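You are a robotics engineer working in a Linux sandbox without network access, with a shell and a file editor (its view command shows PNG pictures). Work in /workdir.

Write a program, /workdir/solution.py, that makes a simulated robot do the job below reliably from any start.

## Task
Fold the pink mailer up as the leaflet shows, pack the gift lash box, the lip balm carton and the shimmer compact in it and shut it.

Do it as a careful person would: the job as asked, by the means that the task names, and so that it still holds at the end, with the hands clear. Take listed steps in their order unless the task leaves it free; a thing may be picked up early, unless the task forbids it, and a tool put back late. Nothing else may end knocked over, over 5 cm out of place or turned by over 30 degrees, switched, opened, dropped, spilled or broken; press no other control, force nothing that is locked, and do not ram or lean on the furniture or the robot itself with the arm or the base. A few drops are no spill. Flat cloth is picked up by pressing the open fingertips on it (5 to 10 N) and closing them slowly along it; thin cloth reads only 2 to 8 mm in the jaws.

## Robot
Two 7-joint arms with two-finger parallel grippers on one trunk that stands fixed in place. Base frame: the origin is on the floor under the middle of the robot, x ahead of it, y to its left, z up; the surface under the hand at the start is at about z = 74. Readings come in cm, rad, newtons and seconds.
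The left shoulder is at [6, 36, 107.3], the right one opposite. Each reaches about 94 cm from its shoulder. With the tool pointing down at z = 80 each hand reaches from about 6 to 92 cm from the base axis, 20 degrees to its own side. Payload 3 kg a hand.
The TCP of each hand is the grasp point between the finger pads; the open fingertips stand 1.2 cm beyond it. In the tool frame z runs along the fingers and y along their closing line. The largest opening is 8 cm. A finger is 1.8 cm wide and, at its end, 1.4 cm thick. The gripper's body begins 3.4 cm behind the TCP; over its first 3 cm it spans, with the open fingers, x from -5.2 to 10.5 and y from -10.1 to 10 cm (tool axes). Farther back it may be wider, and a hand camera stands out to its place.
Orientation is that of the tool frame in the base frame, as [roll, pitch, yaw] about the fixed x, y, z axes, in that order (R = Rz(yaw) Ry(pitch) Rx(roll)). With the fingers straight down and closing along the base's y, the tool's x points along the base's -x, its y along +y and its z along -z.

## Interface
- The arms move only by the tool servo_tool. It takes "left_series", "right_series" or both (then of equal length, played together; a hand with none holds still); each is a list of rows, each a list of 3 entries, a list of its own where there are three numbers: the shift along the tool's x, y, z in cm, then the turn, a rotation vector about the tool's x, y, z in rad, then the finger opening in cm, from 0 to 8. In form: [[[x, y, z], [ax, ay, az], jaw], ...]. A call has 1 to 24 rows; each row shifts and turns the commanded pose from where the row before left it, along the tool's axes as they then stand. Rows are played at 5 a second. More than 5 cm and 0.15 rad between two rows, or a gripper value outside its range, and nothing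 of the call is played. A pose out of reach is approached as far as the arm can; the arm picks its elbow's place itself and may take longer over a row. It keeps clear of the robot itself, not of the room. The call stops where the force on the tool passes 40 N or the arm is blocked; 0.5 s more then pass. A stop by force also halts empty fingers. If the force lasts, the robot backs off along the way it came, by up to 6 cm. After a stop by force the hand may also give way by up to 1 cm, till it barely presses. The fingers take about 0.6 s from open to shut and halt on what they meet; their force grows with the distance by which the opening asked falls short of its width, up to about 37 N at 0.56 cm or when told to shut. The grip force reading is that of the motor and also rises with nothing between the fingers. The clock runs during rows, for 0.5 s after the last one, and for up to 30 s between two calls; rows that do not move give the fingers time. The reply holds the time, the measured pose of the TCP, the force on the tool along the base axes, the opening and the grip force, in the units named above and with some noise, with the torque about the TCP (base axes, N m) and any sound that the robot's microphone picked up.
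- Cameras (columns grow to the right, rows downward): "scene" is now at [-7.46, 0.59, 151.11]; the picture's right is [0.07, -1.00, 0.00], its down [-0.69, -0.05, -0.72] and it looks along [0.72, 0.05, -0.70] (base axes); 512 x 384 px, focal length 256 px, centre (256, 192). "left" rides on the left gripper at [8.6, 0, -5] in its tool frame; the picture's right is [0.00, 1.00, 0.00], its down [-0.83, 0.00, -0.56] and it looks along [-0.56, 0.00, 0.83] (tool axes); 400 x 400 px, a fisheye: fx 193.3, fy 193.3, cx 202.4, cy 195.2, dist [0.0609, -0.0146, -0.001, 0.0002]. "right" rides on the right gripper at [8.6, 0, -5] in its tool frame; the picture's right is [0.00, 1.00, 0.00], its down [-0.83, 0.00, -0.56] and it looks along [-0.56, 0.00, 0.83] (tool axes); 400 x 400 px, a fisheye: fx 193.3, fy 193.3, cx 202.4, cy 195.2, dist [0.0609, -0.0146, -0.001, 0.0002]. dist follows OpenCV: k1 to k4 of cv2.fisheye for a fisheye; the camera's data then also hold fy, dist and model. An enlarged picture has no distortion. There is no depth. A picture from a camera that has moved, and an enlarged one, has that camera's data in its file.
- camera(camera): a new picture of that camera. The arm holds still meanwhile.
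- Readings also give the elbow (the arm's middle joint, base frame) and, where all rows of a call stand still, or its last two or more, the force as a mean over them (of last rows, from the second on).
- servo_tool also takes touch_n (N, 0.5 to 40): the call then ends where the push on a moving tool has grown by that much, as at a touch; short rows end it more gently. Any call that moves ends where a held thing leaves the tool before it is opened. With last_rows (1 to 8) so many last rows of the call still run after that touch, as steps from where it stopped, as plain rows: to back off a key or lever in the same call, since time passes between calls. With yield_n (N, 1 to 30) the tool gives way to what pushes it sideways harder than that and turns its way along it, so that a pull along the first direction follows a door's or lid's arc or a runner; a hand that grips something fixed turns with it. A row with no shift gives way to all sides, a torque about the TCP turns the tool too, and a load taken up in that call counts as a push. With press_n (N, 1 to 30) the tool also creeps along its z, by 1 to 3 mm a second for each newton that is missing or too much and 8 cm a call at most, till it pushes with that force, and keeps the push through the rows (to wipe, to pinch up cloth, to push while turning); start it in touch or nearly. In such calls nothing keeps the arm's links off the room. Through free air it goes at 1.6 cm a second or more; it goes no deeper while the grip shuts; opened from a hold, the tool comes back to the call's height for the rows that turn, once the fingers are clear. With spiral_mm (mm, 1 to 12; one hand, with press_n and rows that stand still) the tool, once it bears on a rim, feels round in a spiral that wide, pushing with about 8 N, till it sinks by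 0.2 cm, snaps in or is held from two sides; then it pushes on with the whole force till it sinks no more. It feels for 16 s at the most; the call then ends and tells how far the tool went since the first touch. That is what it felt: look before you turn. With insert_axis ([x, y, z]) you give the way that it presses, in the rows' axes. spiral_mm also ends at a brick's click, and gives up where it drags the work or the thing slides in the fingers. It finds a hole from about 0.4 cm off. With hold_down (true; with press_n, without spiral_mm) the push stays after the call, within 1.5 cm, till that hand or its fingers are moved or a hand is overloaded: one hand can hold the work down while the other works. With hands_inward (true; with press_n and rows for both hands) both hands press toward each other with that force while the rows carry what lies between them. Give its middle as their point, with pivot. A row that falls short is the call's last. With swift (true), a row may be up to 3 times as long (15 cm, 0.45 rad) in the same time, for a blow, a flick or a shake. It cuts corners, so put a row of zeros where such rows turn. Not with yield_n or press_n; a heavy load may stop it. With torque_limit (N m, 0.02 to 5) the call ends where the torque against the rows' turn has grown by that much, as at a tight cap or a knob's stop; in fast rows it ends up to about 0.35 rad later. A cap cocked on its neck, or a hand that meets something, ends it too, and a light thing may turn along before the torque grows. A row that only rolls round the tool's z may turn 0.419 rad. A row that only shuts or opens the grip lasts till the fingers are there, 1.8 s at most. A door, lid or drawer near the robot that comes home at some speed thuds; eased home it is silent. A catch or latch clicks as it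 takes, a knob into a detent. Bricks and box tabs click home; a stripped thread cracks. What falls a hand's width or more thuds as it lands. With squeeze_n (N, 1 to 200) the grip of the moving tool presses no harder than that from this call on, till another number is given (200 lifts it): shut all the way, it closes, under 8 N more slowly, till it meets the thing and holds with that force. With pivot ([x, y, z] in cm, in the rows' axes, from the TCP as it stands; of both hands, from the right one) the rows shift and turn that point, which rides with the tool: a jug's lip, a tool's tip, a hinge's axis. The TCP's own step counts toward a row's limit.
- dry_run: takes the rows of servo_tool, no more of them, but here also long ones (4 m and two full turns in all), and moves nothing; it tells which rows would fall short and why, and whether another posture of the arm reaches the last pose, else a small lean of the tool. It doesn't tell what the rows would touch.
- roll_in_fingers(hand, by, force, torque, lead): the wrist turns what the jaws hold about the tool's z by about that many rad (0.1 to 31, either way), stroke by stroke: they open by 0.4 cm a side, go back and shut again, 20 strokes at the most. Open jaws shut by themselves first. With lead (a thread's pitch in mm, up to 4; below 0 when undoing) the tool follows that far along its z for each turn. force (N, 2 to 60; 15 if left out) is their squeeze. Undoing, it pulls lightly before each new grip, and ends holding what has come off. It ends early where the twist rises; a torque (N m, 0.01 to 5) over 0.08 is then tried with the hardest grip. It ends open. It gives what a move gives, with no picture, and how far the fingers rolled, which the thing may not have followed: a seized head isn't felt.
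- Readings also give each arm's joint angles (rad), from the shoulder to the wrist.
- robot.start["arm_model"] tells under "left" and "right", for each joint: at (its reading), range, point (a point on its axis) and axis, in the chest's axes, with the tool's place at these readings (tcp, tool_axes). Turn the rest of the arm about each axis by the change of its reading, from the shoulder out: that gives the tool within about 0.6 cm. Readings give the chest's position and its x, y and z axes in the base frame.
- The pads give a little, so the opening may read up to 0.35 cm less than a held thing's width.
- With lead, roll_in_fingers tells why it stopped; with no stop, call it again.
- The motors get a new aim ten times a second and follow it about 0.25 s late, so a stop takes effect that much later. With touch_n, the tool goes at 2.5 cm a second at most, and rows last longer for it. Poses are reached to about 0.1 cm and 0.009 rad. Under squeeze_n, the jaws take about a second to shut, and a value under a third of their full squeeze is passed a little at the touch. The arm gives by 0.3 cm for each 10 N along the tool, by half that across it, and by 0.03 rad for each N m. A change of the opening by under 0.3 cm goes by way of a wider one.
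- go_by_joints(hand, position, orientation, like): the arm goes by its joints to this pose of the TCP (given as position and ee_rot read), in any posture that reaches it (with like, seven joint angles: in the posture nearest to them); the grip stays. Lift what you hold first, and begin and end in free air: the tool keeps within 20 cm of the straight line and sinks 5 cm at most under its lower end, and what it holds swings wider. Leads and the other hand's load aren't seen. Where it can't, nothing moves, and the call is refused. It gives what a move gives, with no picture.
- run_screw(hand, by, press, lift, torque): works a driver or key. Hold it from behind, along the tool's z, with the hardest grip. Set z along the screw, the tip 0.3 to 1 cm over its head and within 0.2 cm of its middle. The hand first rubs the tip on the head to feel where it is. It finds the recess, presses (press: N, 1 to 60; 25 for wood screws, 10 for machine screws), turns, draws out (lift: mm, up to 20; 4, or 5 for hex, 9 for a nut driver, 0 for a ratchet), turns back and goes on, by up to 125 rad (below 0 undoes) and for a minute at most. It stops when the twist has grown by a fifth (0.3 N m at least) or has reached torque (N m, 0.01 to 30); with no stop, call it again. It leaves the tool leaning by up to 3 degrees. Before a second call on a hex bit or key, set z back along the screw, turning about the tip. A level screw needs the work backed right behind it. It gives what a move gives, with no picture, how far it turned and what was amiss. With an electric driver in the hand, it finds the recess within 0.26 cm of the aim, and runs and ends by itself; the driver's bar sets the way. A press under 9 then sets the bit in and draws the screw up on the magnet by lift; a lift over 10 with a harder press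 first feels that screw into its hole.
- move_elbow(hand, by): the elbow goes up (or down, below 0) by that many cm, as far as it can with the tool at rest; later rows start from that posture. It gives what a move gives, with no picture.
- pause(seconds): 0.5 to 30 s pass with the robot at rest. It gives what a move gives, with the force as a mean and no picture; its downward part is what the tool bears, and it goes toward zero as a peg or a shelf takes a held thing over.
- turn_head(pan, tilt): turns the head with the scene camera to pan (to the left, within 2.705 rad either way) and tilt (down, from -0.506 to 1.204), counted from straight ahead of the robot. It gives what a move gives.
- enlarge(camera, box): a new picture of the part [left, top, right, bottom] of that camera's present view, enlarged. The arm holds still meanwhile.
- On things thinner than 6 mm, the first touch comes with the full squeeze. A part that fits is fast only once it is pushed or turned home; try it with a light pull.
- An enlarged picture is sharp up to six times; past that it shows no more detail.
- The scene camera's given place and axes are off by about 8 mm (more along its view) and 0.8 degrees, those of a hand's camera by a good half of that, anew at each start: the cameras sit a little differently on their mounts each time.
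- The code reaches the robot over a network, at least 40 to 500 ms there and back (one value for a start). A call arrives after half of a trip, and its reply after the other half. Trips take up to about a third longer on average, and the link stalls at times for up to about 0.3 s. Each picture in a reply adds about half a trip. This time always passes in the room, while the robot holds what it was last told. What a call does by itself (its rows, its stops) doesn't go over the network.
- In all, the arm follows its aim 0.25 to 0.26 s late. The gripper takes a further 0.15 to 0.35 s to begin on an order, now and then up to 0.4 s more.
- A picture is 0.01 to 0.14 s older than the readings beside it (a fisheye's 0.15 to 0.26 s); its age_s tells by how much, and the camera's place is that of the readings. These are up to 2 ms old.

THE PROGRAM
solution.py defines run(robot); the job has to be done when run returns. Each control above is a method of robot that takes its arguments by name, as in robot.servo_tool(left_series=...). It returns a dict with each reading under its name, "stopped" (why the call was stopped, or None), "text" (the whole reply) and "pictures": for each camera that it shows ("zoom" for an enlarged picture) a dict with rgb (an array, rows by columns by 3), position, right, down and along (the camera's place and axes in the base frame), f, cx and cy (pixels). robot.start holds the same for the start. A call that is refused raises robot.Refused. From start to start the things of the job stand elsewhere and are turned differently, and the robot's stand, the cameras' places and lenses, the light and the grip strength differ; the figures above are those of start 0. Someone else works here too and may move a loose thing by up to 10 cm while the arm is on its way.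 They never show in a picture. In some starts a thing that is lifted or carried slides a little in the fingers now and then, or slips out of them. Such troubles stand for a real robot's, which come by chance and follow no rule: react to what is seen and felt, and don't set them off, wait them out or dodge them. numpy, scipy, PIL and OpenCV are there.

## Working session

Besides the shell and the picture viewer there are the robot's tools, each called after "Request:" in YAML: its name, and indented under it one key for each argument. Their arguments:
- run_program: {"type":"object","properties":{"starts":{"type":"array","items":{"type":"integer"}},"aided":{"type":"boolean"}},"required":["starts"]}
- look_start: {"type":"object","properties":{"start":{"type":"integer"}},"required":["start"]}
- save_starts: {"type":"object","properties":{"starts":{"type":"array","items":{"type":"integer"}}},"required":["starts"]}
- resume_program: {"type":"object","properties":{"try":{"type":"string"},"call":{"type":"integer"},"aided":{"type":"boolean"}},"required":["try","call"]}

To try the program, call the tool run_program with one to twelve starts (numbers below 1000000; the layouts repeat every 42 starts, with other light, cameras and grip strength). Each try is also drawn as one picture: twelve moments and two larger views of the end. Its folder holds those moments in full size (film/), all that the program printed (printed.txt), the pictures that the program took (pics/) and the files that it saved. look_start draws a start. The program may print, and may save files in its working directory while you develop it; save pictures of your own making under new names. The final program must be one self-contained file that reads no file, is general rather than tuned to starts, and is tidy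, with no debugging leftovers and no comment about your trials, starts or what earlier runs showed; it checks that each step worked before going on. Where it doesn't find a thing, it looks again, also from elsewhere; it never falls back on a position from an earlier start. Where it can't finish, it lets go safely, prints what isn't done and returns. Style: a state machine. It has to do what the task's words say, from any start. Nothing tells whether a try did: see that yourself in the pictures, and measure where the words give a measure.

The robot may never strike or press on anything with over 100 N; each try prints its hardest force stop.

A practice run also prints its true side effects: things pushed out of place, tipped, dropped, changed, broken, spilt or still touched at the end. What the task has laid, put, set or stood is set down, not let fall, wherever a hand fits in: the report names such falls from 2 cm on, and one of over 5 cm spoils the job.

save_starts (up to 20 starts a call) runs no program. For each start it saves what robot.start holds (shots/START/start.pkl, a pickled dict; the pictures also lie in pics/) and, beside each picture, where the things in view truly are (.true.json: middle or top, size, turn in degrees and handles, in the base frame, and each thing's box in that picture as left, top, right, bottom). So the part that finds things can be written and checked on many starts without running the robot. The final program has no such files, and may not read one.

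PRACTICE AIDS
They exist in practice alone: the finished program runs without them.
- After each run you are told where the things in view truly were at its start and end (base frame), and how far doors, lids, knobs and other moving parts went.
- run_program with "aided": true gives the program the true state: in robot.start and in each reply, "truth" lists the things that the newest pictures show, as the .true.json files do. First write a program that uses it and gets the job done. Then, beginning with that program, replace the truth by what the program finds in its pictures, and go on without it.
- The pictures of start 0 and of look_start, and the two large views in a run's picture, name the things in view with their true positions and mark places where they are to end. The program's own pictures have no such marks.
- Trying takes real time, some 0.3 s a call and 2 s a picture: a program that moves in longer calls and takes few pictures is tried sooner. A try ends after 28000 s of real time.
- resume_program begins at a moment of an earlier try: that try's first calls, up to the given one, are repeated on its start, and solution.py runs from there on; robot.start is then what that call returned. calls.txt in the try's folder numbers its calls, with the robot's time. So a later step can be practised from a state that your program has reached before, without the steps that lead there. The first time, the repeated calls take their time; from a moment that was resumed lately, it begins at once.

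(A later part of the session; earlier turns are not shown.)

```bash
cd /workdir && cat src/g_job.py
```

```text
# ---------------------------------------------------------------- the job

ELBOW_SWING = {1: 0, -1: 50}


def angles(name, low, high, step=5):
    return [{name: float(angle)} for angle in range(low, high + 1, step)]


def side_parts(side):
    return [f'{HAND[side]} {part}' for part in ('outer', 'ridge', 'inner')]


def side_shapes(side):
    """How a side may stand: latched, wedged, flat or anywhere on its way."""
    shapes = [(90, 88, 92), (90, 68, 100), (0, 0, 0)] + [
        (outer, top / 2, top / 2) for outer in range(15, 76, 10) for top in range(10, 131, 20)]
    return [dict(zip(side_parts(side), shape)) for shape in shapes]


def ear_shapes(side):
    return [angles(f'{HAND[side]} front ear', -10, 110), angles(f'{HAND[side]} back ear', -50, 110)]


def lid_shapes():
    """How the lid may stand: with its tuck flap behind the front wall, or not."""
    return ([{'lid': lid, 'tuck': 90} for lid in range(92, 63, -4)]
            + [{'lid': lid, 'tuck': tuck} for lid in range(0, 89, 4) for tuck in (15, 40, 65)])


def front_hand(frame):
    """The hand that lifts the front wall: the one on whose side that wall lies."""
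    return -1 if -240 < wrap(frame.yaw + 90) - 90 < (-100 if frame.x > 48 else -115) else 1


def require(condition, complaint):
    if not condition:
        raise Trouble(complaint)


class Work:
    """What all steps share: the mailer as last seen, the hand that holds its front wall, and looking."""

    def __init__(self, robot):
        self.arms = Arms(robot)
        self.eyes = Eyes(self.arms)
        self.mailer = self.table = self.holder = self.grasp = None
        self.latched, self.unpacked, self.unsure = set(), list(GIFTS), []

    @property
    def frame(self):
        return self.mailer.frame

    def fold(self, name):
        return self.mailer.folds[name]

    def expect(self, folds):
        self.mailer = self.mailer.but(folds)

    def look(self, *doubts, cameras=()):
        fixed = {'front'} if self.holder else set()
        fixed |= {f'{HAND[side]} {part}' for side in self.latched
                  for part in ('outer', 'ridge', 'inner', 'front ear', 'back ear')}
        bent = {name for name in PANELS if self.fold(name)} | {name for choices in doubts for name in choices[0]}
        views = self.eyes.round_mailer(self.mailer)
        seen = follow_mailer(self.mailer, views, doubts, sorted(bent - fixed), cameras)
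        require(agreement(seen, views) > 0.33, 'the mailer is not seen where it should be')
        self.mailer = seen

    def withdraw(self, side, swing=0):
        """Takes a hand that is clear of the mailer to its lookout."""
        pose = lookout(self.frame, side)
        self.arms.go(side, pose, pose, step=4.5)
        self.arms.set_elbow(side, swing)

    def step_aside(self, side, swing=0):
        self.arms.go(side, aside(side), step=4.5)
        self.arms.set_elbow(side, swing)

    def take_front(self, side, x, angle=HELD):
        """Has this hand pinch the front wall and stand it at this angle; the other hand lets go of it."""
        if self.holder == side and abs(self.frame.to_local(self.grasp.position)[0] - x) > 1.5:
            self.let_go()
        if self.holder != side:
            start, jaw = (HELD, 4) if self.holder or self.latched else (68, 6)
            pose = round_front(self.frame, side, x, start, jaw)
            self.withdraw(side, ELBOW_SWING[side])
            self.arms.go(side, pose.shifted(self.frame.along(6 * side, -1, 9)), pose.backed(4.5))
            self.arms.go(side, pose, step=1)
            self.arms.grip(side, 0, squeeze_n=200)
            require(0.1 < self.arms.width(side) < 0.7, 'the front wall is not in the fingers')
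            if self.holder:
                self.let_go(HELD)
            self.holder, self.grasp = side, pose.opened(0)
            self.expect({'front': start})
        self.stand_front(angle)

    def stand_front(self, angle):
        crease, axis = self.frame.point(0, -6.4, CARD / 2), self.frame.along(1, 0, 0)
        change = self.fold('front') - angle
        path = [self.grasp.turned(crease, axis, part) for part in np.linspace(0, change, int(abs(change) / 5) + 2)]
        if change or self.arms.aims[self.holder].position[2] < self.grasp.position[2] - 0.1:
            self.arms.go(self.holder, *path)
        self.grasp = path[-1]
        self.expect({'front': angle})

    def let_go(self, angle=None):
        """The holding hand eases the front wall to where it rests, opens and goes to its lookout."""
        if self.holder:
            self.stand_front(angle or (HELD if self.latched or self.holder < 0 else 62))
            side, self.holder = self.holder, None
            self.arms.grip(side, 3 if self.fold('front') == HELD else 6)
            clear = self.arms.aims[side].backed(5)
            self.arms.go(side, clear, clear.shifted(self.frame.along(5 * side, -4, 3)))
            self.withdraw(side)

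    def press_front(self, push):
        self.arms.go(self.holder, self.grasp.raised(-push / 24), step=0.3)
        self.arms.bear(self.holder, push)

    def carry(self, goal):
        side, start = self.holder, self.frame
        self.step_aside(-side)
        route = plan_route(self.mailer, side, self.grasp, goal, self.table)
        self.arms.go(side, self.grasp.raised(0.4), *[self.grasp.carried(start, frame).raised(0.4) for frame in route],
                     self.grasp.carried(start, goal))
        self.grasp, self.mailer = self.grasp.carried(start, goal), self.mailer.but(frame=goal)
        require(self.arms.width(side) > 0.1, 'the mailer slipped from the fingers')
        self.withdraw(-side)

    def present(self, side, x, work, wish):
        """Brings the mailer to where the work has room, and leaves this hand holding the front wall upright."""
        if self.unpacked:
            self.table.find_gifts(self.eyes.over_gifts(), self.unpacked)
        to_pick = self.table.gifts.values() if len(self.latched) == 2 else ()
        goal = choose_place(self.mailer.but({'front': HELD}), work, wish, self.table, to_pick)
        if goal is not self.frame:
            if round_front(self.frame, side, x, HELD).stretch(side) < STRETCH:
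                self.take_front(side, x)
            else:
                self.take_front(-side, -6 * side)
            self.carry(goal)
            self.look()
        self.take_front(side, x)

    def free_hands(self):
        """Lets go of everything and draws both hands back the way their fingers point."""
        for side in sorted(HAND, key=lambda side: side == self.holder):
            if self.arms.width(side) > 3 and self.arms.read(side, 'finger_force') > 10:
                self.arms.feel(side, self.arms.aims[side].raised(TABLE - self.arms.pose(side).tip()[2]), 0.3)
            if self.arms.pose(side).tip()[2] < TABLE + 27:
                clear = self.arms.aims[side].opened(min(8, max(3, self.arms.width(side) + 1)))
                back = clear.backed(9 if clear.axes[2, 2] > -0.5 else 6)
                with contextlib.suppress(Trouble):
                    self.arms.go(side, clear, clear.backed(0.6), step=0.2)
                    self.arms.go(side, back, back.raised(max(0, TABLE + 16 - back.tip()[2])))
            self.step_aside(side)
        self.holder = None


class Job(Work):
    """The steps. Each one does what is still missing of its part, checks the result and raises Trouble if it is bad."""

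    def __init__(self, robot):
        super().__init__(robot)
        self.head_poses = itertools.cycle(((0.1, 0.85), (0.25, 0.8), (-0.05, 0.9)))

    def survey(self):
        arms, eyes = self.arms, self.eyes
        arms.move({side: [aside(side)] for side in HAND}, step=4.5)
        for side in HAND:
            arms.set_elbow(side)
        eyes.mounts.update({camera: np.zeros(6) for camera in MOUNT_DOUBT})
        eyes.turn_head(*next(self.head_poses))
        blank = search_mailer(eyes.over_table())
        middle, views = blank.frame.point(0, 6, 0), []
        for side, x, y, heading in ((-1, -10, 13, -25), (-1, -10, -13, -25), (-1, -2, 14, -110), (1, -14, -16, 50)):
            station = Pose(vec(np.clip(middle[0] + x, 36, 64), middle[1] + y, 100), turn(UP, heading) @ FINGERS_DOWN, 8)
            arms.move({side: [station] * 2, -side: [aside(-side)] * 2}, step=4.5)
            views.append(eyes.view(HAND[side]))
        arms.go(1, aside(1), step=4.5)
        views.append(eyes.zoom(middle, 36))
        blank = eyes.calibrate(blank, views[:-1], views[-1])
        require(min(agreement(blank, [view]) for view in views) > 0.5, 'the flat mailer is not seen clearly')
        self.table = Table(eyes.over_table(), self.eyes.over_gifts(), blank)
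        self.mailer = blank

    def fold_front(self):
        arms, self.unsure = self.arms, [angles('front', 0, 90)]
        if self.fold('front') > 40:
            return
        side = front_hand(self.frame)
        self.step_aside(side)
        self.step_aside(-side, 30)
        for _ in range(3):
            frame = self.frame
            wish = 4.4 * side if abs(wrap(frame.yaw + 90)) < 55 else 0
            x = choose_x(frame, lambda x: front_wall_work(frame, side, x), wish, self.table)
            arms.go(-side, *[on_floor(frame, -side, -0.4 * x).backed(distance) for distance in (12, 4)])
            arms.go(side, at_edge(frame, x, 1, 9, 12).shifted(vec(-2, -8 * side, 0)), at_edge(frame, x, 1, 8, 6))
            self.look()
            if self.frame.gap(frame) < 1.5:
                break
            self.withdraw(side)
        arms.rest_on(-side, on_floor(self.frame, -side, -0.4 * x), 21)
        arms.bear(-side, 23, self.frame.along(0, -4.5, 0), -0.05 * x)
        self.lift_front(side, x)
        self.withdraw(side)
        arms.lift_off(-side)
        arms.go(-side, arms.aims[-side].backed(10))
        self.withdraw(-side)
        self.look(angles('front', 0, 70))
        require(self.fold('front') > 40, 'the front wall did not come up')

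    def lift_front(self, side, x):
        """One finger's side lifts the edge a little by friction, the other gets under it and swings the wall up."""
        arms, frame = self.arms, self.frame
        if self.fold('front') < 6:
            out, edge = 6.3 - 0.4, None
            arms.go(side, at_edge(frame, x, 1, 7.3, 1.2, swing=5))
            arms.go(side, at_edge(frame, x, 1, 7.2, 0.3, swing=5), at_edge(frame, x, 1, 6.8, 0.22, swing=5), step=0.12)
            low = 0.13 - 0.8 * (arms.pose(side).tip(-0.87, -2.4)[2] - arms.aims[side].tip(-0.87, -2.4)[2])
            arms.go(side, at_edge(frame, x, 1, 6.7, low, swing=5))
            while edge is None:
                arms.go(side, at_edge(frame, x, 1, out, low, swing=5), step=0.12)
                push = arms.force(side) @ frame.along(0, -1, 0)
                if push > 7:
                    edge = -6.4 - frame.to_local(arms.pose(side).tip(-0.87, -2.4))[1]
                else:
                    out -= np.clip((9 - push) / 20, 0.1, 0.4)
                    require(out > 4.9, 'the edge of the front wall is not felt')
            arms.go(side, *[at_edge(frame, x, 1, out, low + 4.8 * sin(roll), roll, 5) for roll in range(1, 7)],
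                    *[at_edge(frame, x, 1, out, low + 0.5, 6, swing) for swing in (3.3, 1.7, 0)],
                    *[at_edge(frame, x, -1, out, low, 6, swing) for swing in (-1.7, -3.3, -5)])
            give, lifts = 0.85 * (edge - out), [(low + 1.74 * sin(pry), pry) for pry in range(2, 17, 2)]
        else:
            edge, give, lifts = 6.3, 0.45, [(max(0.15, 6.3 * sin(self.fold('front')) - 0.8), 16)]
            arms.go(side, at_edge(frame, x, -1, 7.5, lifts[0][0], 6, -5, 16))
        lifts += [(up, 16) for up in np.arange(lifts[-1][0] + 0.17, 4.85, 0.26)]
        arms.go(side, *[at_edge(frame, x, -1, edge - 6.3 + np.sqrt(6.3 ** 2 - (up + 0.4) ** 2) - 0.5 * sin(pry)
                                - ramp(up, (1.5, 4), (give, 0.15)), up, 6, -5, pry) for up, pry in lifts], step=0.4)

        def sweep(angle):
            slant = ramp(angle, (60, 90), (1, 0))
            return at_edge(frame, x, -1, edge - 6.16 + 4.85 * cos(angle) / sin(angle), 4.85, *(slant * vec(6, -5, 16)))

        arms.go(side, *map(sweep, range(60, 101, 4)))
        arms.wait(2)
        arms.go(side, sweep(80), sweep(65), at_edge(frame, x, -1, 7, 4.85), step=1)
        arms.go(side, at_edge(frame, x, -1, 9, 10).shifted(vec(-2, -8 * side, 0)))

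    def square_up(self):
        """Drags the blank by its front wall to where both hands can work on it."""
        if self.fold('back') > 20:
            return
        frame = self.frame
        side = 1 if round_front(frame, 1, 6, 68).stretch(1) < STRETCH + 1 or frame.yaw > -60 else -1
        self.table.find_gifts(self.eyes.over_gifts(), self.unpacked)
        goal = choose_place(self.mailer, back_wall_work(frame), (47, 24), self.table)
        if goal is not frame:
            x = choose_x(frame, lambda x: pinch_work(frame, side, x, 68), 3 * side, self.table)
            self.take_front(side, x, 68 if side > 0 else HELD)
            self.carry(goal)
            self.let_go()
            self.look(angles('front', 35, 70), cameras=('scene',))
            require(self.frame.gap(goal) < 4, 'the mailer did not arrive at its place')

    def fold_back(self):
        arms, self.unsure = self.arms, [angles('front', 30, 90), angles('back', 0, 110)]
        if self.fold('back') > 82:
            return
        if self.fold('back') < 25:
            self.square_up()
            self.start_back()
        else:
            start = behind_wing(self.frame, max(30, self.fold('back') + 0.5 * self.fold('lid') - 15), 14.3)
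            arms.go(-1, start.shifted(self.frame.along(-9, 0, 0)), start)
        frame = self.frame
        arms.go(1, on_right_flap(frame).raised(10))
        arms.rest_on(1, on_right_flap(frame), 18)
        start = np.degrees(np.arctan2(*(frame.to_local(arms.aims[-1].tip()) - (0, 6.4, 0))[:0:-1]))
        arms.go(-1, *[behind_wing(frame, angle, ramp(angle, (50, 120), (14.3, 13.4)))
                      for angle in np.linspace(start + 10, 151, 23)])
        arms.lift_off(1)
        round_about = [Pose.by_tip(frame.point(21, 4, 12), leaning(frame, 10), 8),
                       Pose.by_tip(frame.point(19, 10, 12), leaning(frame, 90), 8),
                       on_back(frame, 118).shifted(frame.along(0, 2, 3))]
        arms.go(1, arms.aims[1].raised(3), *round_about)
        self.expect({'back': 138, 'lid': 10, 'left wing': 8})
        self.look(angles('back', 0, 150))
        require(self.fold('back') > 132, 'the back wall did not come over')
        frame = self.frame
        arms.go(1, *[on_back(frame, angle) for angle in [*range(120, 137, 4), *np.linspace(138, 158, 19)]])
        arms.wait(6)
        arms.go(1, *[on_back(frame, angle) for angle in range(158, 117, -5)], *round_about[::-1])
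        arms.go(-1, *[behind_wing(frame, angle, 13.4) for angle in range(150, 74, -5)],
                behind_wing(frame, 75, 13.4).shifted(frame.along(-10, 0, 4)))
        for side in HAND:
< truncated lines 300-403 >
...-side, self.grasp.raised(0.5), self.grasp, step=0.8)
        require(arms.width(-side) > 0.1, 'the mailer slipped from the fingers')
        self.press_front(16)
        folds = [(outer, 8) for outer in np.linspace(14, 90, 13)] + [(90, top) for top in np.linspace(20, 62, 5)]
        path = [on_flap(frame, side, *fold) for fold in folds + [(85, 40), (65, 30), (40, 25)]]
        arms.go(side, *path, path[-1].shifted(frame.along(3 * side, 0, 2)))

    def roll_in(self, side, top, lean):
        """Stands the outer wall upright with the ridge folded this far, and turns the inner wall over the ears."""
        frame = self.frame
        path = [astride(frame, side, 40, 24, 3.2, 36).shifted(frame.along(3 * side, 0, 0))]
        path += [astride(frame, side, 40 + 50 * part, top, 3.2, lean - 6 * part) for part in np.linspace(0, 1, 7)]
        path += [astride(frame, side, 90, angle, 3.2, 28) for angle in np.linspace(min(top + 11, 86), 86, 8)]
        path += [astride(frame, side, 90, angle, 3.2, 26, gap) for angle, gap in ((88, 0.9), (90, 0.5), (92, 0.25))]
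        self.arms.go(side, *path, *[astride(frame, side, 90, angle, 3.2, 26, 0) for angle in (94, 96, 98)],
                     *[astride(frame, side, 90, angle, ramp(angle, (100, 145), (3.2, 4.4)),
                               ramp(angle, (100, 145), (25, 4)), 0.05) for angle in np.linspace(103, 145, 11)])

    def latch(self, side):
        """Squeezes a side's two walls together and presses the ridge with the palm till the tabs click home."""
        arms, frame = self.arms, self.frame.moved(0.05 * side, 0)
        arms.go(side, *[round_ridge(frame, side, width, 2.55) for width in (3.2, 2.8, 2.4, 2.0, 1.6, 1.25)],
                *[round_ridge(self.frame, side, 0.5, 2.55)] * 8)
        require(arms.width(side) < 2.9, 'the inner wall does not come down')
        frame = self.frame
        for _ in range(2):
            push = arms.force(side) @ frame.along(1, 0, 0)
            if abs(push) > 3:
                frame = frame.moved(np.clip(push / 22, -0.4, 0.4), 0)
                arms.go(side, round_ridge(frame, side, 0.5, 2.55))
        outward = turn(UP, bearing(side, frame.point(10 * side, 0, 0)))[:, 0]

        def at(z, jaw, inward=0.0):
            return round_ridge(frame, side, 0.9, z, jaw).shifted(
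                frame.along(-side * inward, 0, 0) - 0.25 * max(0, 2.2 - z) * outward)

        def press(force, jaw, rows, inward=0.0, squeeze=200):
            arms.go(side, *[at(2.15 - force / stiffness, jaw, inward + 0.012 * row) for row in range(rows)],
                    step=0.25, squeeze_n=squeeze)
            return arms.clicked

        arms.go(side, *[at(z, 1.1) for z in (2.5, 2.45, 2.4, 2.3, 1.3)], step=0.3)
        stiffness = np.clip(arms.force(side)[2] / max(0.5, arms.pose(side).tip()[2] - TABLE - 1.3), 16, 32)
        for squeeze in (13, 15, 11, 17):
            if press(26, 1.1, 9):
                break
            arms.go(side, at(2.4, 1.1), step=0.5)
            arms.go(side, *[at(2.4, 0)] * 8, squeeze_n=7)
            if press(31, 0, 11, squeeze=squeeze) or press(31, 1.1, 8, 0.13):
                break
            arms.go(side, at(2.45, 1.1), step=0.5)
            arms.go(side, *[at(2.45, 0.5)] * 6, *[at(z, 1.1) for z in (2.44, 2.4, 2.3)])
        press(27, 1.4, 6, 0.1)
        arms.go(side, at(2.4, 1.4), at(2.8, 3), at(10, 3), step=1.2)

    def pack(self, gift):
        self.unsure = []
        self.let_go()
        self.arms.go(-1, lookout(self.frame, -1), step=4.5)
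        self.step_aside(1)
        self.look()
        view = self.eyes.zoom(self.frame.origin, 20)
        if not gift.lies_in(self.frame, view):
            slot = gift.free_slot(self.frame, view)
            self.seek(gift)
            if self.crowds(gift) > 0.8 or over_slot(self.frame, slot, 2.2).stretch(1) > STRETCH + 2.5:
                self.make_room(gift)
            self.pick_up(gift)
            self.put_in(gift, slot)
        self.unpacked.remove(gift)
        self.table.gifts.pop(gift, None)

    def seek(self, gift):
        """Looks for a gift with the head's camera, and failing that with the right hand's."""
        if any(self.table.find_gifts(view(), [gift]) for view in (self.eyes.over_gifts, self.eyes.over_table)):
            return
        for x, y in ((45, -30), (64, -30), (64, -8), (45, -8)):
            station = Pose(vec(x, y, 104), FINGERS_DOWN, 8)
            self.arms.go(1, station, station, step=4.5)
            if self.table.find_gifts(self.eyes.view('right'), [gift]):
                return
        raise Trouble(f'the {gift.name} is not seen')

    def crowds(self, gift):
        return crowding(self.mailer.standing(), self.frame, [self.table.gifts[gift]])

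    def make_room(self, gift):
        """Stands the mailer clear of a gift; where that is beyond the right hand's reach, the gift is moved too."""
        if self.table.gifts[gift].y > 1.5:
            self.shift_mailer(pinch_work(self.frame, -1, -6, HELD))
            self.pick_up(gift)
            self.set_aside(gift)
        self.shift_mailer(lid_work(self.frame))

    def shift_mailer(self, work):
        self.present(-1, -6, work, (52, 15))
        self.let_go()
        self.step_aside(1)

    def set_aside(self, gift):
        arms, frame, spot = self.arms, self.table.gifts[gift], free_spot(self.table)
        down = arms.aims[1].shifted(spot - frame.origin)
        arms.go(1, arms.aims[1].raised(3), down.raised(3), down.raised(0.8))
        arms.feel(1, down.raised(-BOARD - 0.2))
        arms.grip(1, gift.width + 2.4)
        arms.go(1, arms.aims[1].raised(14))
        self.table.gifts[gift] = Frame(*spot[:2], frame.yaw)
        self.step_aside(1)

    def hover_over(self, gift):
        """Brings the right hand close over a gift and sees exactly where it and its neighbours lie."""
        for height in (6, 6, 14, 6, 6):
            require(self.crowds(gift) < 2.5, f'the {gift.name} lies too close to the mailer')
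            frame = self.table.gifts[gift]
            self.arms.go(1, *[round_gift(gift, frame, height)] * 2)
            view = self.eyes.view('right')
            seen = {other: other.find(view, frame.origin[:2], (16, 16)) for other in self.unpacked}
            self.table.gifts.update({other: place for other, place in seen.items() if place})
            if seen[gift] and height < 10 and np.linalg.norm(seen[gift].origin - frame.origin) < 1.2:
                return seen[gift]
        raise Trouble(f'the {gift.name} is not seen from above')

    def pick_up(self, gift):
        """Grips a gift across its width; one that lies too close to another is first pushed clear of it."""
        arms = self.arms
        arms.go(1, round_gift(gift, self.table.gifts[gift], 14), step=4.5)
        frame, push = self.hover_over(gift), push_for_fingers(gift, self.table)
        if push:
            start = behind_gift(gift, frame, push)
            arms.grip(1, 0, squeeze_n=200)
            arms.go(1, start.raised(3))
            arms.go(1, start, step=0.5, touch_n=8)
            arms.go(1, *[start.shifted(frame.along(0, push + np.sign(push) * beyond, up))
                         for beyond, up in ((1, 0.7), (0, 0.8), (0, 3))], step=0.8)
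            self.table.gifts[gift] = frame.moved(0, push)
            frame = self.hover_over(gift)
        arms.go(1, round_gift(gift, frame, 2.6))
        arms.go(1, round_gift(gift, frame, 0.6), step=0.4, touch_n=8)
        arms.feel(1, round_gift(gift, frame, -BOARD - 0.2))
        arms.go(1, arms.aims[1].raised(max(0.1, 0.45 - 4 * abs(arms.aims[1].axes[2, 1]))))
        arms.grip(1, 0, squeeze_n=20)
        self.check_hold(gift)

    def check_hold(self, gift):
        require(gift.width - 1.2 < self.arms.width(1) < gift.width + 0.8, f'the {gift.name} is not in the fingers')

    def put_in(self, gift, slot):
        """Carries the gift low and wide of the lid, then over the side wall and down as far as the hand fits."""
        arms, lifted = self.arms, self.arms.aims[1].raised(3)
        outward = self.frame.along(max(29 - self.frame.to_local(lifted.position)[0], 0), 0, 0)
        arms.go(1, lifted, lifted.shifted(outward), over_slot(self.frame, 29, 4))
        self.check_hold(gift)
        self.look()
        frame = self.frame
        arms.go(1, *[over_slot(frame, x, z) for x, z in ((29, 4), (24, 4), (22, 9), (slot, 9), (slot, 4.5))])
        self.check_hold(gift)
        arms.feel(1, over_slot(frame, slot, 2.2), 0.3)
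        arms.grip(1, arms.width(1) + 0.7)
        arms.go(1, over_slot(frame, slot, 11).opened(arms.aims[1].jaw), over_slot(frame, 0, 12).opened(8))
        inside = gift.lies_in(frame, self.eyes.view('right'))
        arms.go(1, over_slot(frame, 29, 12).opened(8))
        require(inside, f'the {gift.name} is not in the mailer')

    def lid_lean(self):
        return self.fold('back') + self.fold('lid') - 90

    def fold_tuck(self):
        self.unsure = [angles('tuck', 0, 70)]
        self.withdraw(1)
        self.look(*self.unsure)
        if self.fold('tuck') < 30:
            self.present(-1, -6, lid_work(self.frame), (52, 15))
            self.press_front(12)
            self.swing_tuck(5.8, (self.lid_lean(), 92), (self.lid_lean(), 48), 1)
            self.look(*self.unsure)
            require(self.fold('tuck') > 30, 'the tuck flap is not folded')

    def swing_tuck(self, x, far, rest, seconds):
        """The right hand pinches the tuck flap, holds lid and flap at the far angles and lets go where they rest."""
        arms, frame, start = self.arms, self.frame, (self.lid_lean(), self.fold('tuck'))
        arms.go(1, round_tuck(frame, *start, 5, 18), round_tuck(frame, *start, 5, x))
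        arms.grip(1, 0, squeeze_n=200)
        if arms.width(1) > 0.1:
            arms.go(1, *[round_tuck(frame, *stage, 0, x) for stage in np.linspace(start, far, 14)])
            arms.wait(seconds)
            arms.go(1, *[round_tuck(frame, *stage, 0, x) for stage in np.linspace(far, rest, 5)])
        arms.grip(1, 3)
        arms.go(1, arms.aims[1].shifted(frame.along(19 - x, 0, 0)))
        self.withdraw(1)

    def fold_wing(self, side):
        arms, name = self.arms, f'{HAND[side]} wing'
        self.unsure = [angles(name, 0, 108, 4)]
        if self.holder == side:
            self.withdraw(-side)
        self.present(-side, -6 if side > 0 else 5, lid_work(self.frame), (52, 15))
        self.press_front(12)
        for hold in (0.5, 4, 12):
            frame, lid = self.frame, self.lid_lean()
            path = [on_wing(frame, side, lid, angle) for angle in (-30, *range(-10, 81, 10))]
            arms.go(side, path[0].shifted(frame.along(7 * side, 0, 0)), *path,
                    *[round_wing(frame, side, lid, 9.95, 3.4, jaw) for jaw in (1, 2, 3, 4.4, 4.4, 4.4)])
            arms.go(side, round_wing(frame, side, lid, 6.2, 3.4, 4.4), step=0.6)
            closing, opening = ([round_wing(frame, side, lid, 6.2, *jaws) for jaws in stages] for stages in (
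                ((3, 3.7), (2.5, 3), (2, 2.3), (1.4, 1.6), (0.8, 1)), ((1.5, 2), (2.4, 3.2), (3.4, 4.4), (3.4, 4.4))))
            arms.go(side, *closing[:-1], closing[-1].opened(0), squeeze_n=200)
            arms.wait(hold)
            arms.go(side, *opening, round_wing(frame, side, lid, 10.5, 3.4, 4.4), step=1.2)
            arms.go(side, round_wing(frame, side, lid, 19, 3.4, 4.4))
            self.withdraw(side)
            self.look(*self.unsure)
            if self.fold(name) > 90:
                return
        require(self.fold(name) > 86, f'the {name} does not stay in')

    def lid_path(self):
        """From where the lid stands, the left hand's way that curls the tuck flap in and steers it behind the wall."""
        frame, start = self.frame, self.lid_lean()
        if start > 62:
            return [on_lid(frame, 60, 0, 6.5)]
        stages = [(-4, 30, 0), (-4, 50, 0), (-1, 65, 0), (3, 80, 0), (8, 95, 0), (14, 105, 0), (22, 110, 0.1),
                  (30, 112, 0.2), (38, 113, 0.3), (46, 113, 0.3), (53, 113, 0.3), (59, 113, 0.3), (64, 113, 0.3),
                  (68, 112, 0.3), (71, 110, 0.3)]
        if start > 8:
            lead = ramp(start, (12, 40), (0, 16))  # a creased lid gives way to the finger, which has to keep ahead
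            stages = [(max(lid, min(start + lead * ramp(tuck, (30, 50), (0.3, 1)), ramp(tuck, (60, 85), (66, 61)))),
                       tuck, gap) for lid, tuck, gap in stages]
        return ([on_tuck(frame, lid, tuck, ramp(lid, (9, 64), (0, 35)), gap) for lid, tuck, gap in stages]
                + [on_lid(frame, 71 + 5 * part, 35 * (1 - part), 4 + 2.5 * part) for part in np.linspace(0.2, 1, 6)])

    def hold_ridge(self, side):
        self.arms.go(side, on_ridge(self.frame, side, 5, 19))
        self.arms.rest_on(side, on_ridge(self.frame, side, 0), 17)

    def leave_ridge(self, side):
        self.arms.lift_off(side)
        self.arms.go(side, on_ridge(self.frame, side, 5, 19))
        self.withdraw(side)

    def reopen(self):
        """Draws a half-shut lid back up by its tuck flap, which has stayed outside the front wall."""
        self.withdraw(-1, ELBOW_SWING[-1])
        self.hold_ridge(-1)
        self.swing_tuck(6.6, (-36, 88), (0, 50), 5)
        self.leave_ridge(-1)
        self.look(*self.unsure)
        require(self.lid_lean() < 30, 'the lid did not come back up')

    def shut(self):
        arms, self.unsure = self.arms, [lid_shapes()]
        self.let_go()
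        self.look()
        if 30 < self.lid_lean() < 64 and self.fold('tuck') < 60:
            self.reopen()
        self.hold_ridge(1)
        frame, path = self.frame, self.lid_path()
        arms.go(-1, path[0].shifted(frame.along(-22, 0, 3)), path[0].raised(3), path[0])
        arms.go(-1, *path, step=1)
        arms.go(-1, on_lid(frame, 92, 0, 6.5), step=0.5)
        arms.go(-1, *[on_lid(frame, 92, 12, jaw) for jaw in (6.5, 6.1, 5.7, 5.35, 5, 4.65, 4.3)])
        arms.wait(10)
        arms.go(-1, on_lid(frame, 92, 12, 4.3).opened(6).raised(0.6), on_lid(frame, 92, 0, 6).raised(10), step=1)
        self.leave_ridge(1)
        self.withdraw(-1)
        arms.wait(3)
        self.look(*self.unsure)
        require(self.lid_lean() > 83 and self.fold('tuck') > 75, 'the lid does not stay shut')

    def recover(self):
        """Lets go, and finds the mailer and the folds that were being made afresh."""
        self.free_hands()
        if self.table:
            view = self.eyes.over_table()
            moved = search_mailer(view, self.mailer.folds, self.frame.yaw + np.arange(-60, 61, 30))
            self.mailer = max((follow_mailer(guess, [view], self.unsure, []) for guess in (self.mailer, moved)),
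                              key=lambda guess: agreement(guess, [view]))
            if agreement(self.mailer, [view]) < 0.27:
                self.eyes.turn_head(*next(self.head_poses))
                raise Trouble('the mailer is not seen from the head')
            for side in HAND:
                self.withdraw(side)
            self.look(*self.unsure)
```

```bash
cd /workdir && grep -n "lies_in" dev/mock.py; cat dev/mock.py; cat src/h_run.py
```

```text
66:    Gift.find=lambda s,*a: t.gifts[s]; Gift.lies_in=lambda s,f,v: v=='right'
"""offline smoke test: kinematics only, vision stubbed"""
import os,sys,glob,json,collections,pickle
K={}; exec(open('dev/lib.py').read(),K); exec('Z=V(0,0,1)\n'+open('dev/kin.py').read(),K); ARM=K['ARM']
for f in sorted(glob.glob('src/*.py')): exec(compile(open(f).read(),f,'exec'))
np.set_printoptions(precision=1,suppress=True,linewidth=200)
def caps(h,q):
    p,R,_,P=ARM[h].fk(q); z=R[:,2]
    J=ARM[h].fk(q)[2]; a6=J[3:,5]*(1 if h=='right' else -1); f=J[3:,4]*(1 if h=='right' else -1); W=P[4]
    L=[(P[3],W-20*f,6),(W-20*f+3*a6,W-8*f+9.5*a6,3.8),(W+8.3*a6,W-1*a6,4.8),(W,P[6]-z*10.7,4.8)]
    return np.vstack([np.c_[np.linspace(a,b,5),np.full(5,r)] for a,b,r in L]+[np.delete(Pose(p,R,4).balls(),[6,7,10],0),[[*(p-20.7*z),4.6],[*(p-28*z),4.2]]])
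class Robot:
    class Refused(Exception): pass
    def __init__(s,st):
        s.q={h:np.array(st[h+'_joint angles']) for h in ARM}; s.cmd={h:ARM[h].fk(s.q[h])[:2] for h in ARM}; s.w={h:8 for h in ARM}; s.t=0; s.F={h:np.zeros(3) for h in ARM}; s.rep=collections.OrderedDict(); s.start=s.r(); s.n=0
    def r(s):
        d={'stopped':None,'text':'','time_s':s.t}
        for h in ARM:
            p,R=s.cmd[h]; d.update({h+'_position':p,h+'_ee_rot':Rotation.from_matrix(R).as_euler('xyz'),h+'_width':s.w[h],h+'_finger_force':0,h+'_contact_force':s.F[h],h+'_joint angles':s.q[h],h+'_elbow':ARM[h].fk(s.q[h])[3][3]})
        return d
    def servo_tool(s,**k):
        f=sys._getframe(1)
        while f.f_code.co_name in ('go','grip','move','play','call','rest_on','bear'): f=f.f_back
        where=f'{f.f_code.co_name}:{f.f_lineno}'; hs=[h for h in ARM if h+'_series' in k]; s.n+=1
        assert len({len(k[h+'_series']) for h in hs})==1
        for i in range(len(k[hs[0]+'_series'])):
            assert i<24
            for h in hs:
                d,a,j=k[h+'_series'][i]; assert np.linalg.norm(d)<=5 and np.linalg.norm(a)<=.15 and 0<=j<=8,(where,d,a,j)
                p,R=s.cmd[h]; s.cmd[h]=(p+R@d,R@Rotation.from_rotvec(a).as_matrix()); s.w[h]=j if j>0 else (s.job.gw if k.get('squeeze_n')==20 or s.w[h]==s.job.gw else .27)
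                s.q[h],e=ARM[h].ik(s.q[h],*s.cmd[h],it=5); q=s.q[h]; l=ARM[h].lim
                m=min((q-l[:,0]).min(),(l[:,1]-q).min())
                if e>.5: s.note(where+h[0]+' err',e,q)
                elif m<.03: s.note(where+h[0]+' lim',-m,q)
            A,B=caps('left',s.q['left']),caps('right',s.q['right']); G=(np.linalg.norm(A[:,None,:3]-B[None,:,:3],axis=2)-A[:,None,3]-B[None,:,3]); g=G[20:,20:].min(); G[20:,20:]=99
            if g<-.5: s.note(where+' handgap',-g,'')
            if G.min()<4: s.note(where+' gap',4-G.min(),f"gap {G.min():.1f} {np.array(np.unravel_index(G.argmin(),G.shape))//5} L{s.q['left']} R{s.q['right']}")
            if re.match('withdraw|step_aside|pick_up|put_in|free_hands|seek|pack',where) and not s.job.mailer is None:
                if getattr(s,'mm',None) is not s.job.mailer:
                    s.mm=s.job.mailer; s.pts=np.vstack([np.linspace(a,b,12) for o in s.mm.outlines() for a,b in itertools.combinations(o,2)])
                for h in hs:
                    B=np.vstack([caps(h,s.q[h])[:20],Pose(*s.cmd[h],s.w[h]).balls()]); G=np.linalg.norm(B[:,None,:3]-s.pts,axis=2).min(1)-B[:,3]
                    if G.min()<1: s.note(where+h[0]+' MAILER',3-G.min(),f'gap {G.min():.1f} ball {G.argmin()} at {s.mm.frame.to_local(s.cmd[h][0])}')
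            s.t+=.2
        if os.environ.get('Q') and re.match(os.environ['Q'],where): print(where,*[(h[0],s.q[h]) for h in hs])
        s.t+=.8; return s.r()
    def note(s,k,v,q):
        if k not in s.rep or v>s.rep[k][0]: s.rep[k]=(round(v,1),q)
    def pause(s,seconds): s.t+=seconds; return s.r()
    def go_by_joints(s,hand,position,orientation,like):
        s.q[hand],e=ARM[hand].ik(like,np.array(position),Rotation.from_euler('xyz',orientation).as_matrix(),it=30); s.t+=3; s.gj=getattr(s,'gj',0)+1; return s.r()
def layout(n):
    T={}
    for c in ['scene','left','right']:
        for t in json.load(open(f'shots/{n}/pics/000_{c}.true.json'))['things']: T[t['name']]=t
    return T
def box(t,sx,sy): return Frame(*t['centre'][:2],t['yaw']).to_base(np.array([(x,y,0) for x in np.arange(-sx/2,sx/2+.1,1) for y in np.arange(-sy/2,sy/2+.1,1)]))
def trial(n):
    syn=n if ',' in n else None; n=2 if syn else int(n); T=layout(n)
    if syn:
        x,y,a=map(float,syn.split(',')); T['pink mailer'].update(centre=[x,y,74],yaw=a)
        for g in GIFTS: T[g.name]['centre'][1]-=20
    0; R=Robot(pickle.load(open(f'shots/{n}/start.pkl','rb'))); j=Job(R); R.job=j; j.gw=-1; m=T['pink mailer']
    j.mailer=Mailer(Frame(*m['centre'][:2],m['yaw'])); t=Table.__new__(Table); j.table=t; t.edge=min(40,np.vstack(j.mailer.outlines())[:,0].min()-1)
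    t.gifts={g:Frame(*T[g.name]['centre'][:2],T[g.name]['yaw']) for g in GIFTS}; t.low=box(T['lip balm carton'],27,15); t.tall=box(dict(centre=[max(80,np.vstack(j.mailer.outlines())[:,0].max()+2)+3,20],yaw=0),6,42)
    t.find_gifts=lambda v,g: g; j.eyes.zoom=lambda *a:None; j.eyes.view=lambda c:c
    Gift.find=lambda s,*a: t.gifts[s]; Gift.lies_in=lambda s,f,v: v=='right'
    j.arms.bear=lambda *a:None; j.arms.force=lambda side: j.frame.along(0,-8,20)
    after={}
    def look(*doubts,cameras=()):
        R.t+=3; w=sys._getframe(1).f_code.co_name
        if w=='look_at_ears': w+=sys._getframe(2).f_code.co_name
        for c in doubts:
            for name in c[0]:
                after[name]=after.get(name,0)+1; k=after[name]
                if name=='front': j.expect({name:52})
                if name=='back' and k>1: j.expect({name:90})
                if 'ear' in name and k>(1 if 'front' in name else 2): j.expect({name:86})
                if 'outer' in name: j.expect(c[0])
                if name=='tuck' and k==2: j.expect({name:45})
                if 'wing' in name: j.expect({name:95})
                if name=='lid': j.expect({name:92,'tuck':90})
    j.look=look; places=[]
    j.arms.move({side:[aside(side)] for side in HAND},step=4.5)
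    def pack(g): j.gw=g.width; j.pack(g); j.gw=-1
    for f in (j.fold_front,j.fold_back,lambda:j.fold_ears(-1),lambda:j.fold_ears(1),lambda:j.fold_side(1),lambda:j.fold_side(-1),*[lambda g=g:pack(g) for g in GIFTS],j.fold_tuck,lambda:j.fold_wing(1),lambda:j.fold_wing(-1),j.shut,j.free_hands):
        if (syn or os.environ.get('FRONT')) and f==j.fold_back: j.square_up(); break
        f(); p=f'({j.frame.x:.0f},{j.frame.y:.0f},{j.frame.yaw:.0f})'
        if p not in places[-1:]: places.append(p)
    if 'QUIET' in globals(): return ''.join(f"{w[0]}{max([v for k,(v,q) in R.rep.items() if w in k]):.0f}" for w in ('err','gap') if any(w in k for k in R.rep)) or 'ok'
    print(syn or n,*places,f't{R.t:.0f} n{R.n} gj{R.gj}')
    for k,(v,q) in sorted([kv for kv in R.rep.items() if re.search(os.environ.get('G',''),kv[0])],key=lambda kv:-kv[1][0])[:int(os.environ.get('N',3))]: print('     ',k,v,q)
def sides(x,y,hs,ws):
    global choose_place
    choose_place=lambda m,*a: m.frame
    R=Robot(pickle.load(open('shots/2/start.pkl','rb'))); j=Job(R); R.job=j; j.gw=-1; j.unpacked=[]; j.arms.bear=lambda *a:None; j.arms.force=lambda side: j.frame.along(0,-8,20)
    j.mailer=Mailer(Frame(x,y,-90),{'front':53,'back':86}); j.look=lambda *a,**k:None; it=iter([0,99,0,99,99,99]); j.look_at_ears=lambda s: next(it)
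    for s in HAND: j.step_aside(s)
    out=f'{x},{y} h{hs} w{ws}:'
    for name,f in (('eL',lambda:j.fold_ears(-1)),('eR',lambda:j.fold_ears(1)),('sR',lambda:j.close_side(1)),('sL',lambda:j.close_side(-1))):
        R.rep.clear(); f(); g=[(v,k) for k,(v,q) in R.rep.items() if ' gap' in k]; e=[(v,k) for k,(v,q) in R.rep.items() if 'err' in k or 'lim' in k]
        out+=f' | {name} '+(f'{4-max(g)[0]:.1f} {max(g)[1][:-4]}' if g else '>4')+(f' {max(e)}' if e else '')
    print(out.replace('np.float64',''),flush=True)
if sys.argv[1]=='sides':
    for a in sys.argv[2:]: v=list(map(int,a.split(','))); sides(v[0],v[1],v[2:4],v[4:6])
elif sys.argv[1]=='grid':
    side=int(sys.argv[2]); front_hand=lambda f:side; Job.square_up=lambda s:None; QUIET=1
    for yaw in ((-135,-120,-105,-92,-75,-45,0,30) if side>0 else (-165,-150,-135,-120,-105,-95)):
        print(side,yaw,*[f'{x},{y}:{trial(f"{x},{y},{yaw}")}' for x in (43,52,62) for y in (3,15,27)],flush=True)
else:
    for n in sys.argv[1:]: trial(n)


# ---------------------------------------------------------------- the state machine

TRIES = 4


class State(enum.Enum):
    SURVEY = 'find the mailer'
    FRONT_WALL = 'fold up the front wall'
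    BACK_WALL = 'fold up the back wall'
    LEFT_EARS = 'fold in the left ears'
    RIGHT_EARS = 'fold in the right ears'
    RIGHT_SIDE = 'roll in the right side'
    LEFT_SIDE = 'roll in the left side'
    LASH_BOX = 'pack the gift lash box'
    BALM = 'pack the lip balm carton'
    COMPACT = 'pack the shimmer compact'
    TUCK = 'fold the tuck flap'
    RIGHT_WING = 'fold the right wing'
    LEFT_WING = 'fold the left wing'
    LID = 'shut the lid'
    RECOVER = 'let go and look again'
    FINISH = 'take the hands away'
    END = 'end'


def run(robot):
    job = Job(robot)
    machine = {  # state: (its action, the action's arguments, the state that follows if it works)
        State.SURVEY: (job.survey, (), State.FRONT_WALL),
        State.FRONT_WALL: (job.fold_front, (), State.BACK_WALL),
        State.BACK_WALL: (job.fold_back, (), State.LEFT_EARS),
        State.LEFT_EARS: (job.fold_ears, (-1,), State.RIGHT_EARS),
        State.RIGHT_EARS: (job.fold_ears, (1,), State.RIGHT_SIDE),
        State.RIGHT_SIDE: (job.fold_side, (1,), State.LEFT_SIDE),
        State.LEFT_SIDE: (job.fold_side, (-1,), State.LASH_BOX),
        State.LASH_BOX: (job.pack, (GIFTS[0],), State.BALM),
        State.BALM: (job.pack, (GIFTS[1],), State.COMPACT),
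        State.COMPACT: (job.pack, (GIFTS[2],), State.TUCK),
        State.TUCK: (job.fold_tuck, (), State.RIGHT_WING),
        State.RIGHT_WING: (job.fold_wing, (1,), State.LEFT_WING),
        State.LEFT_WING: (job.fold_wing, (-1,), State.LID),
        State.LID: (job.shut, (), State.FINISH),
        State.RECOVER: (job.recover, (), None),
        State.FINISH: (job.free_hands, (), State.END),
    }
    to_do = [state for state in machine if state not in (State.RECOVER, State.FINISH)]
    state, failures = State.SURVEY, 0
    while state is not State.END:
        action, arguments, following = machine[state]
        try:
            action(*arguments)
        except (Trouble, robot.Refused) as trouble:
            print(f'Could not {state.value}: {trouble}.')
            failures += 1
            state = State.RECOVER if failures < TRIES and to_do else State.FINISH if failures < TRIES + 2 else State.END
        else:
            if state in to_do:
                to_do.remove(state)
                failures = 0
            state = following or to_do[0]
    print('Not done: ' + ', '.join(state.value for state in to_do) + '.' if to_do else 'The mailer is packed and shut.')
```

```bash
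cd /workdir && sed -n 296,406p src/g_job.py
```

```text
        arms.go(1, *[on_back(frame, angle) for angle in range(158, 117, -5)], *round_about[::-1])
        arms.go(-1, *[behind_wing(frame, angle, 13.4) for angle in range(150, 74, -5)],
                behind_wing(frame, 75, 13.4).shifted(frame.along(-10, 0, 4)))
        for side in HAND:
            self.withdraw(side)
        self.expect({'back': 90, 'lid': 1, 'left back ear': -35, 'right back ear': -35})
        self.look(angles('back', 45, 110), *[angles(f'{hand} back ear', -60, 10) for hand in HAND.values()])
        require(self.fold('back') > 82, 'the back wall does not stay up')

    def start_back(self):
        """The right hand tips the blank up, the left one gets under the wing, and the back crease is broken."""
        arms = self.arms
        self.take_front(1, 3, 58)
        frame, grasp = self.frame, self.grasp

        def tipped(angle):
            return Pose(grasp.turned(frame.point(0, 30.8, 0), frame.along(1, 0, 0), -angle).position, grasp.axes, 0)

        arms.go(-1, under_wing(frame, 19, 12, 45), under_wing(frame, 18, 1.2, 45))
        arms.go(1, *map(tipped, np.linspace(0, 22, 6)))
        arms.go(-1, under_wing(frame, 13.2, 1.2, 45), step=1.2)
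        parts = np.linspace(0, 1, 13)[1:]
        arms.move({-1: [under_wing(frame, 13.2 - 1.7 * part, 1.2 + 4.6 * part, 45 + 41 * part) for part in parts],
                   1: [tipped(22 * (1 - part)) for part in parts]})
        require(arms.width(1) > 0.1, 'the mailer slipped from the fingers')
        arms.grip(1, 6)
        self.holder = None
        arms.go(1, arms.aims[1].backed(5), arms.aims[1].backed(5).raised(4), amid_floor(frame).raised(11))
        arms.rest_on(1, amid_floor(frame), 15)
        arms.go(-1, *[behind_wing(frame, angle) for angle in [*range(32, 86, 4), 70, 55, 42, 30]])
        arms.lift_off(1)
        arms.go(1, arms.aims[1].raised(9))

    def look_at_ears(self, side):
        """The smaller of the folds of this side's ears."""
        self.look(*ear_shapes(side))
        return min(self.fold(f'{HAND[side]} {end} ear') for end in ('front', 'back'))

    def fold_ears(self, side):
        arms, hand, self.unsure = self.arms, HAND[side], [angles('front', 40, 90), *ear_shapes(side)]
        work = ear_work(self.frame, side) + (side_work(self.frame, side) if side > 0 else [])
        self.present(-side, -6 * side, work, (52, 22))
        self.withdraw(side, ELBOW_SWING[side])
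        self.look_at_ears(side)
        frame, wall, out = self.frame, self.fold('back'), self.frame.along(4 * side, 0, 0)
        if self.fold(f'{hand} front ear') < 80:
            path = [on_front_ear(frame, side, angle)
                    for angle in np.linspace(np.clip(self.fold(f'{hand} front ear') - 25, -14, 50), 158, 17)]
            arms.go(side, path[0].shifted(out + 5 * UP), path[0].shifted(0.5 * out + UP), *path)
            arms.wait(2)
            arms.go(side, *[on_front_ear(frame, side, angle) for angle in range(144, 73, -14)],
                    on_front_ear(frame, side, 72).shifted(2 * out + 3 * UP))
        if self.fold(f'{hand} back ear') < 35:
            path = [behind_back_ear(frame, side, wall, angle) for angle in (-60, *range(-48, 73, 10))]
            arms.go(side, *[pose.shifted(1.6 * out + 3 * UP) for pose in (path[5], path[0])], path[0].raised(2), *path)
            arms.wait(1)
            path = [behind_back_ear(frame, side, wall, angle) for angle in (55, 38)]
            arms.go(side, *path, path[-1].shifted(1.5 * out + 3 * UP))
        if self.fold(f'{hand} back ear') < 80:
            beside = Pose.by_tip(frame.point(23 * side, 0, 9), leaning(frame, -90), 8)
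            path = [on_back_ear(frame, side, wall, angle) for angle in np.linspace(25, 150, 14)]
            arms.go(side, beside, path[0].shifted(out + 2 * UP), path[0].shifted(out), *path)
            arms.wait(4)
            path = [on_back_ear(frame, side, wall, angle) for angle in range(137, 71, -13)]
            arms.go(side, *path, path[-1].shifted(out + 2 * UP), beside)
        self.withdraw(side)
        require(self.look_at_ears(side) > 75, f'the {hand} ears do not stay in')

    def fold_side(self, side):
        """A side can stand upright with its tabs only wedged, so it counts as latched by their click or its shape."""
        if not (self.arms.clicked and self.fold(f'{HAND[side]} outer') > 70):
            self.arms.clicked = False
            self.close_side(side)
            self.look(side_shapes(side))
            outer, ridge, inner = map(self.fold, side_parts(side))
            require(outer > 70 and (self.arms.clicked or ridge + inner > 174), f'the {HAND[side]} side did not latch')
        self.latched.add(side)
        self.expect(side_shapes(side)[0] | {f'{HAND[side]} {end} ear': 90 for end in ('front', 'back')})

    def close_side(self, side):
        work = side_work(self.frame, side) + (ear_work(self.frame, side) if side > 0 else lid_work(self.frame))
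        self.present(-side, -6 * side, work, (52, 22) if side > 0 else (52, 15))
        outer = self.fold(f'{HAND[side]} outer')
        if outer < 20 and self.look_at_ears(side) < 73:
            self.fold_ears(side)
        self.unsure = [angles('front', 40, 90), side_shapes(side)]
        if outer < 38:
            self.raise_flap(side)
            self.roll_in(side, 24, 36)
        elif outer < 78:
            self.press_front(16)
            self.roll_in(side, 86, 45)
        else:
            self.look()
            self.press_front(16)
            self.arms.go(side, *[round_ridge(self.frame, side, 1.4, z, 3.6) for z in (13, 8)])
            self.arms.go(side, round_ridge(self.frame, side, 1.4, 3, 3.6), step=0.6)
        self.latch(side)
        self.stand_front(HELD)
        self.withdraw(side)

    def raise_flap(self, side):
        """The holding hand lifts the mailer, the other one gets under the side's flap and breaks its creases."""
        arms, frame = self.arms, self.frame
        arms.move({side: [under_flap(frame, side, 26.5, 8), under_flap(frame, side, 26.5, 1.6)],
                   -side: [self.grasp, self.grasp.raised(6)]})
        arms.go(side, under_flap(frame, side, 21.8, 1.6), step=1.2)
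        arms.go(-side, self.grasp.raised(0.5), self.grasp, step=0.8)
        require(arms.width(-side) > 0.1, 'the mailer slipped from the fingers')
        self.press_front(16)
        folds = [(outer, 8) for outer in np.linspace(14, 90, 13)] + [(90, top) for top in np.linspace(20, 62, 5)]
```

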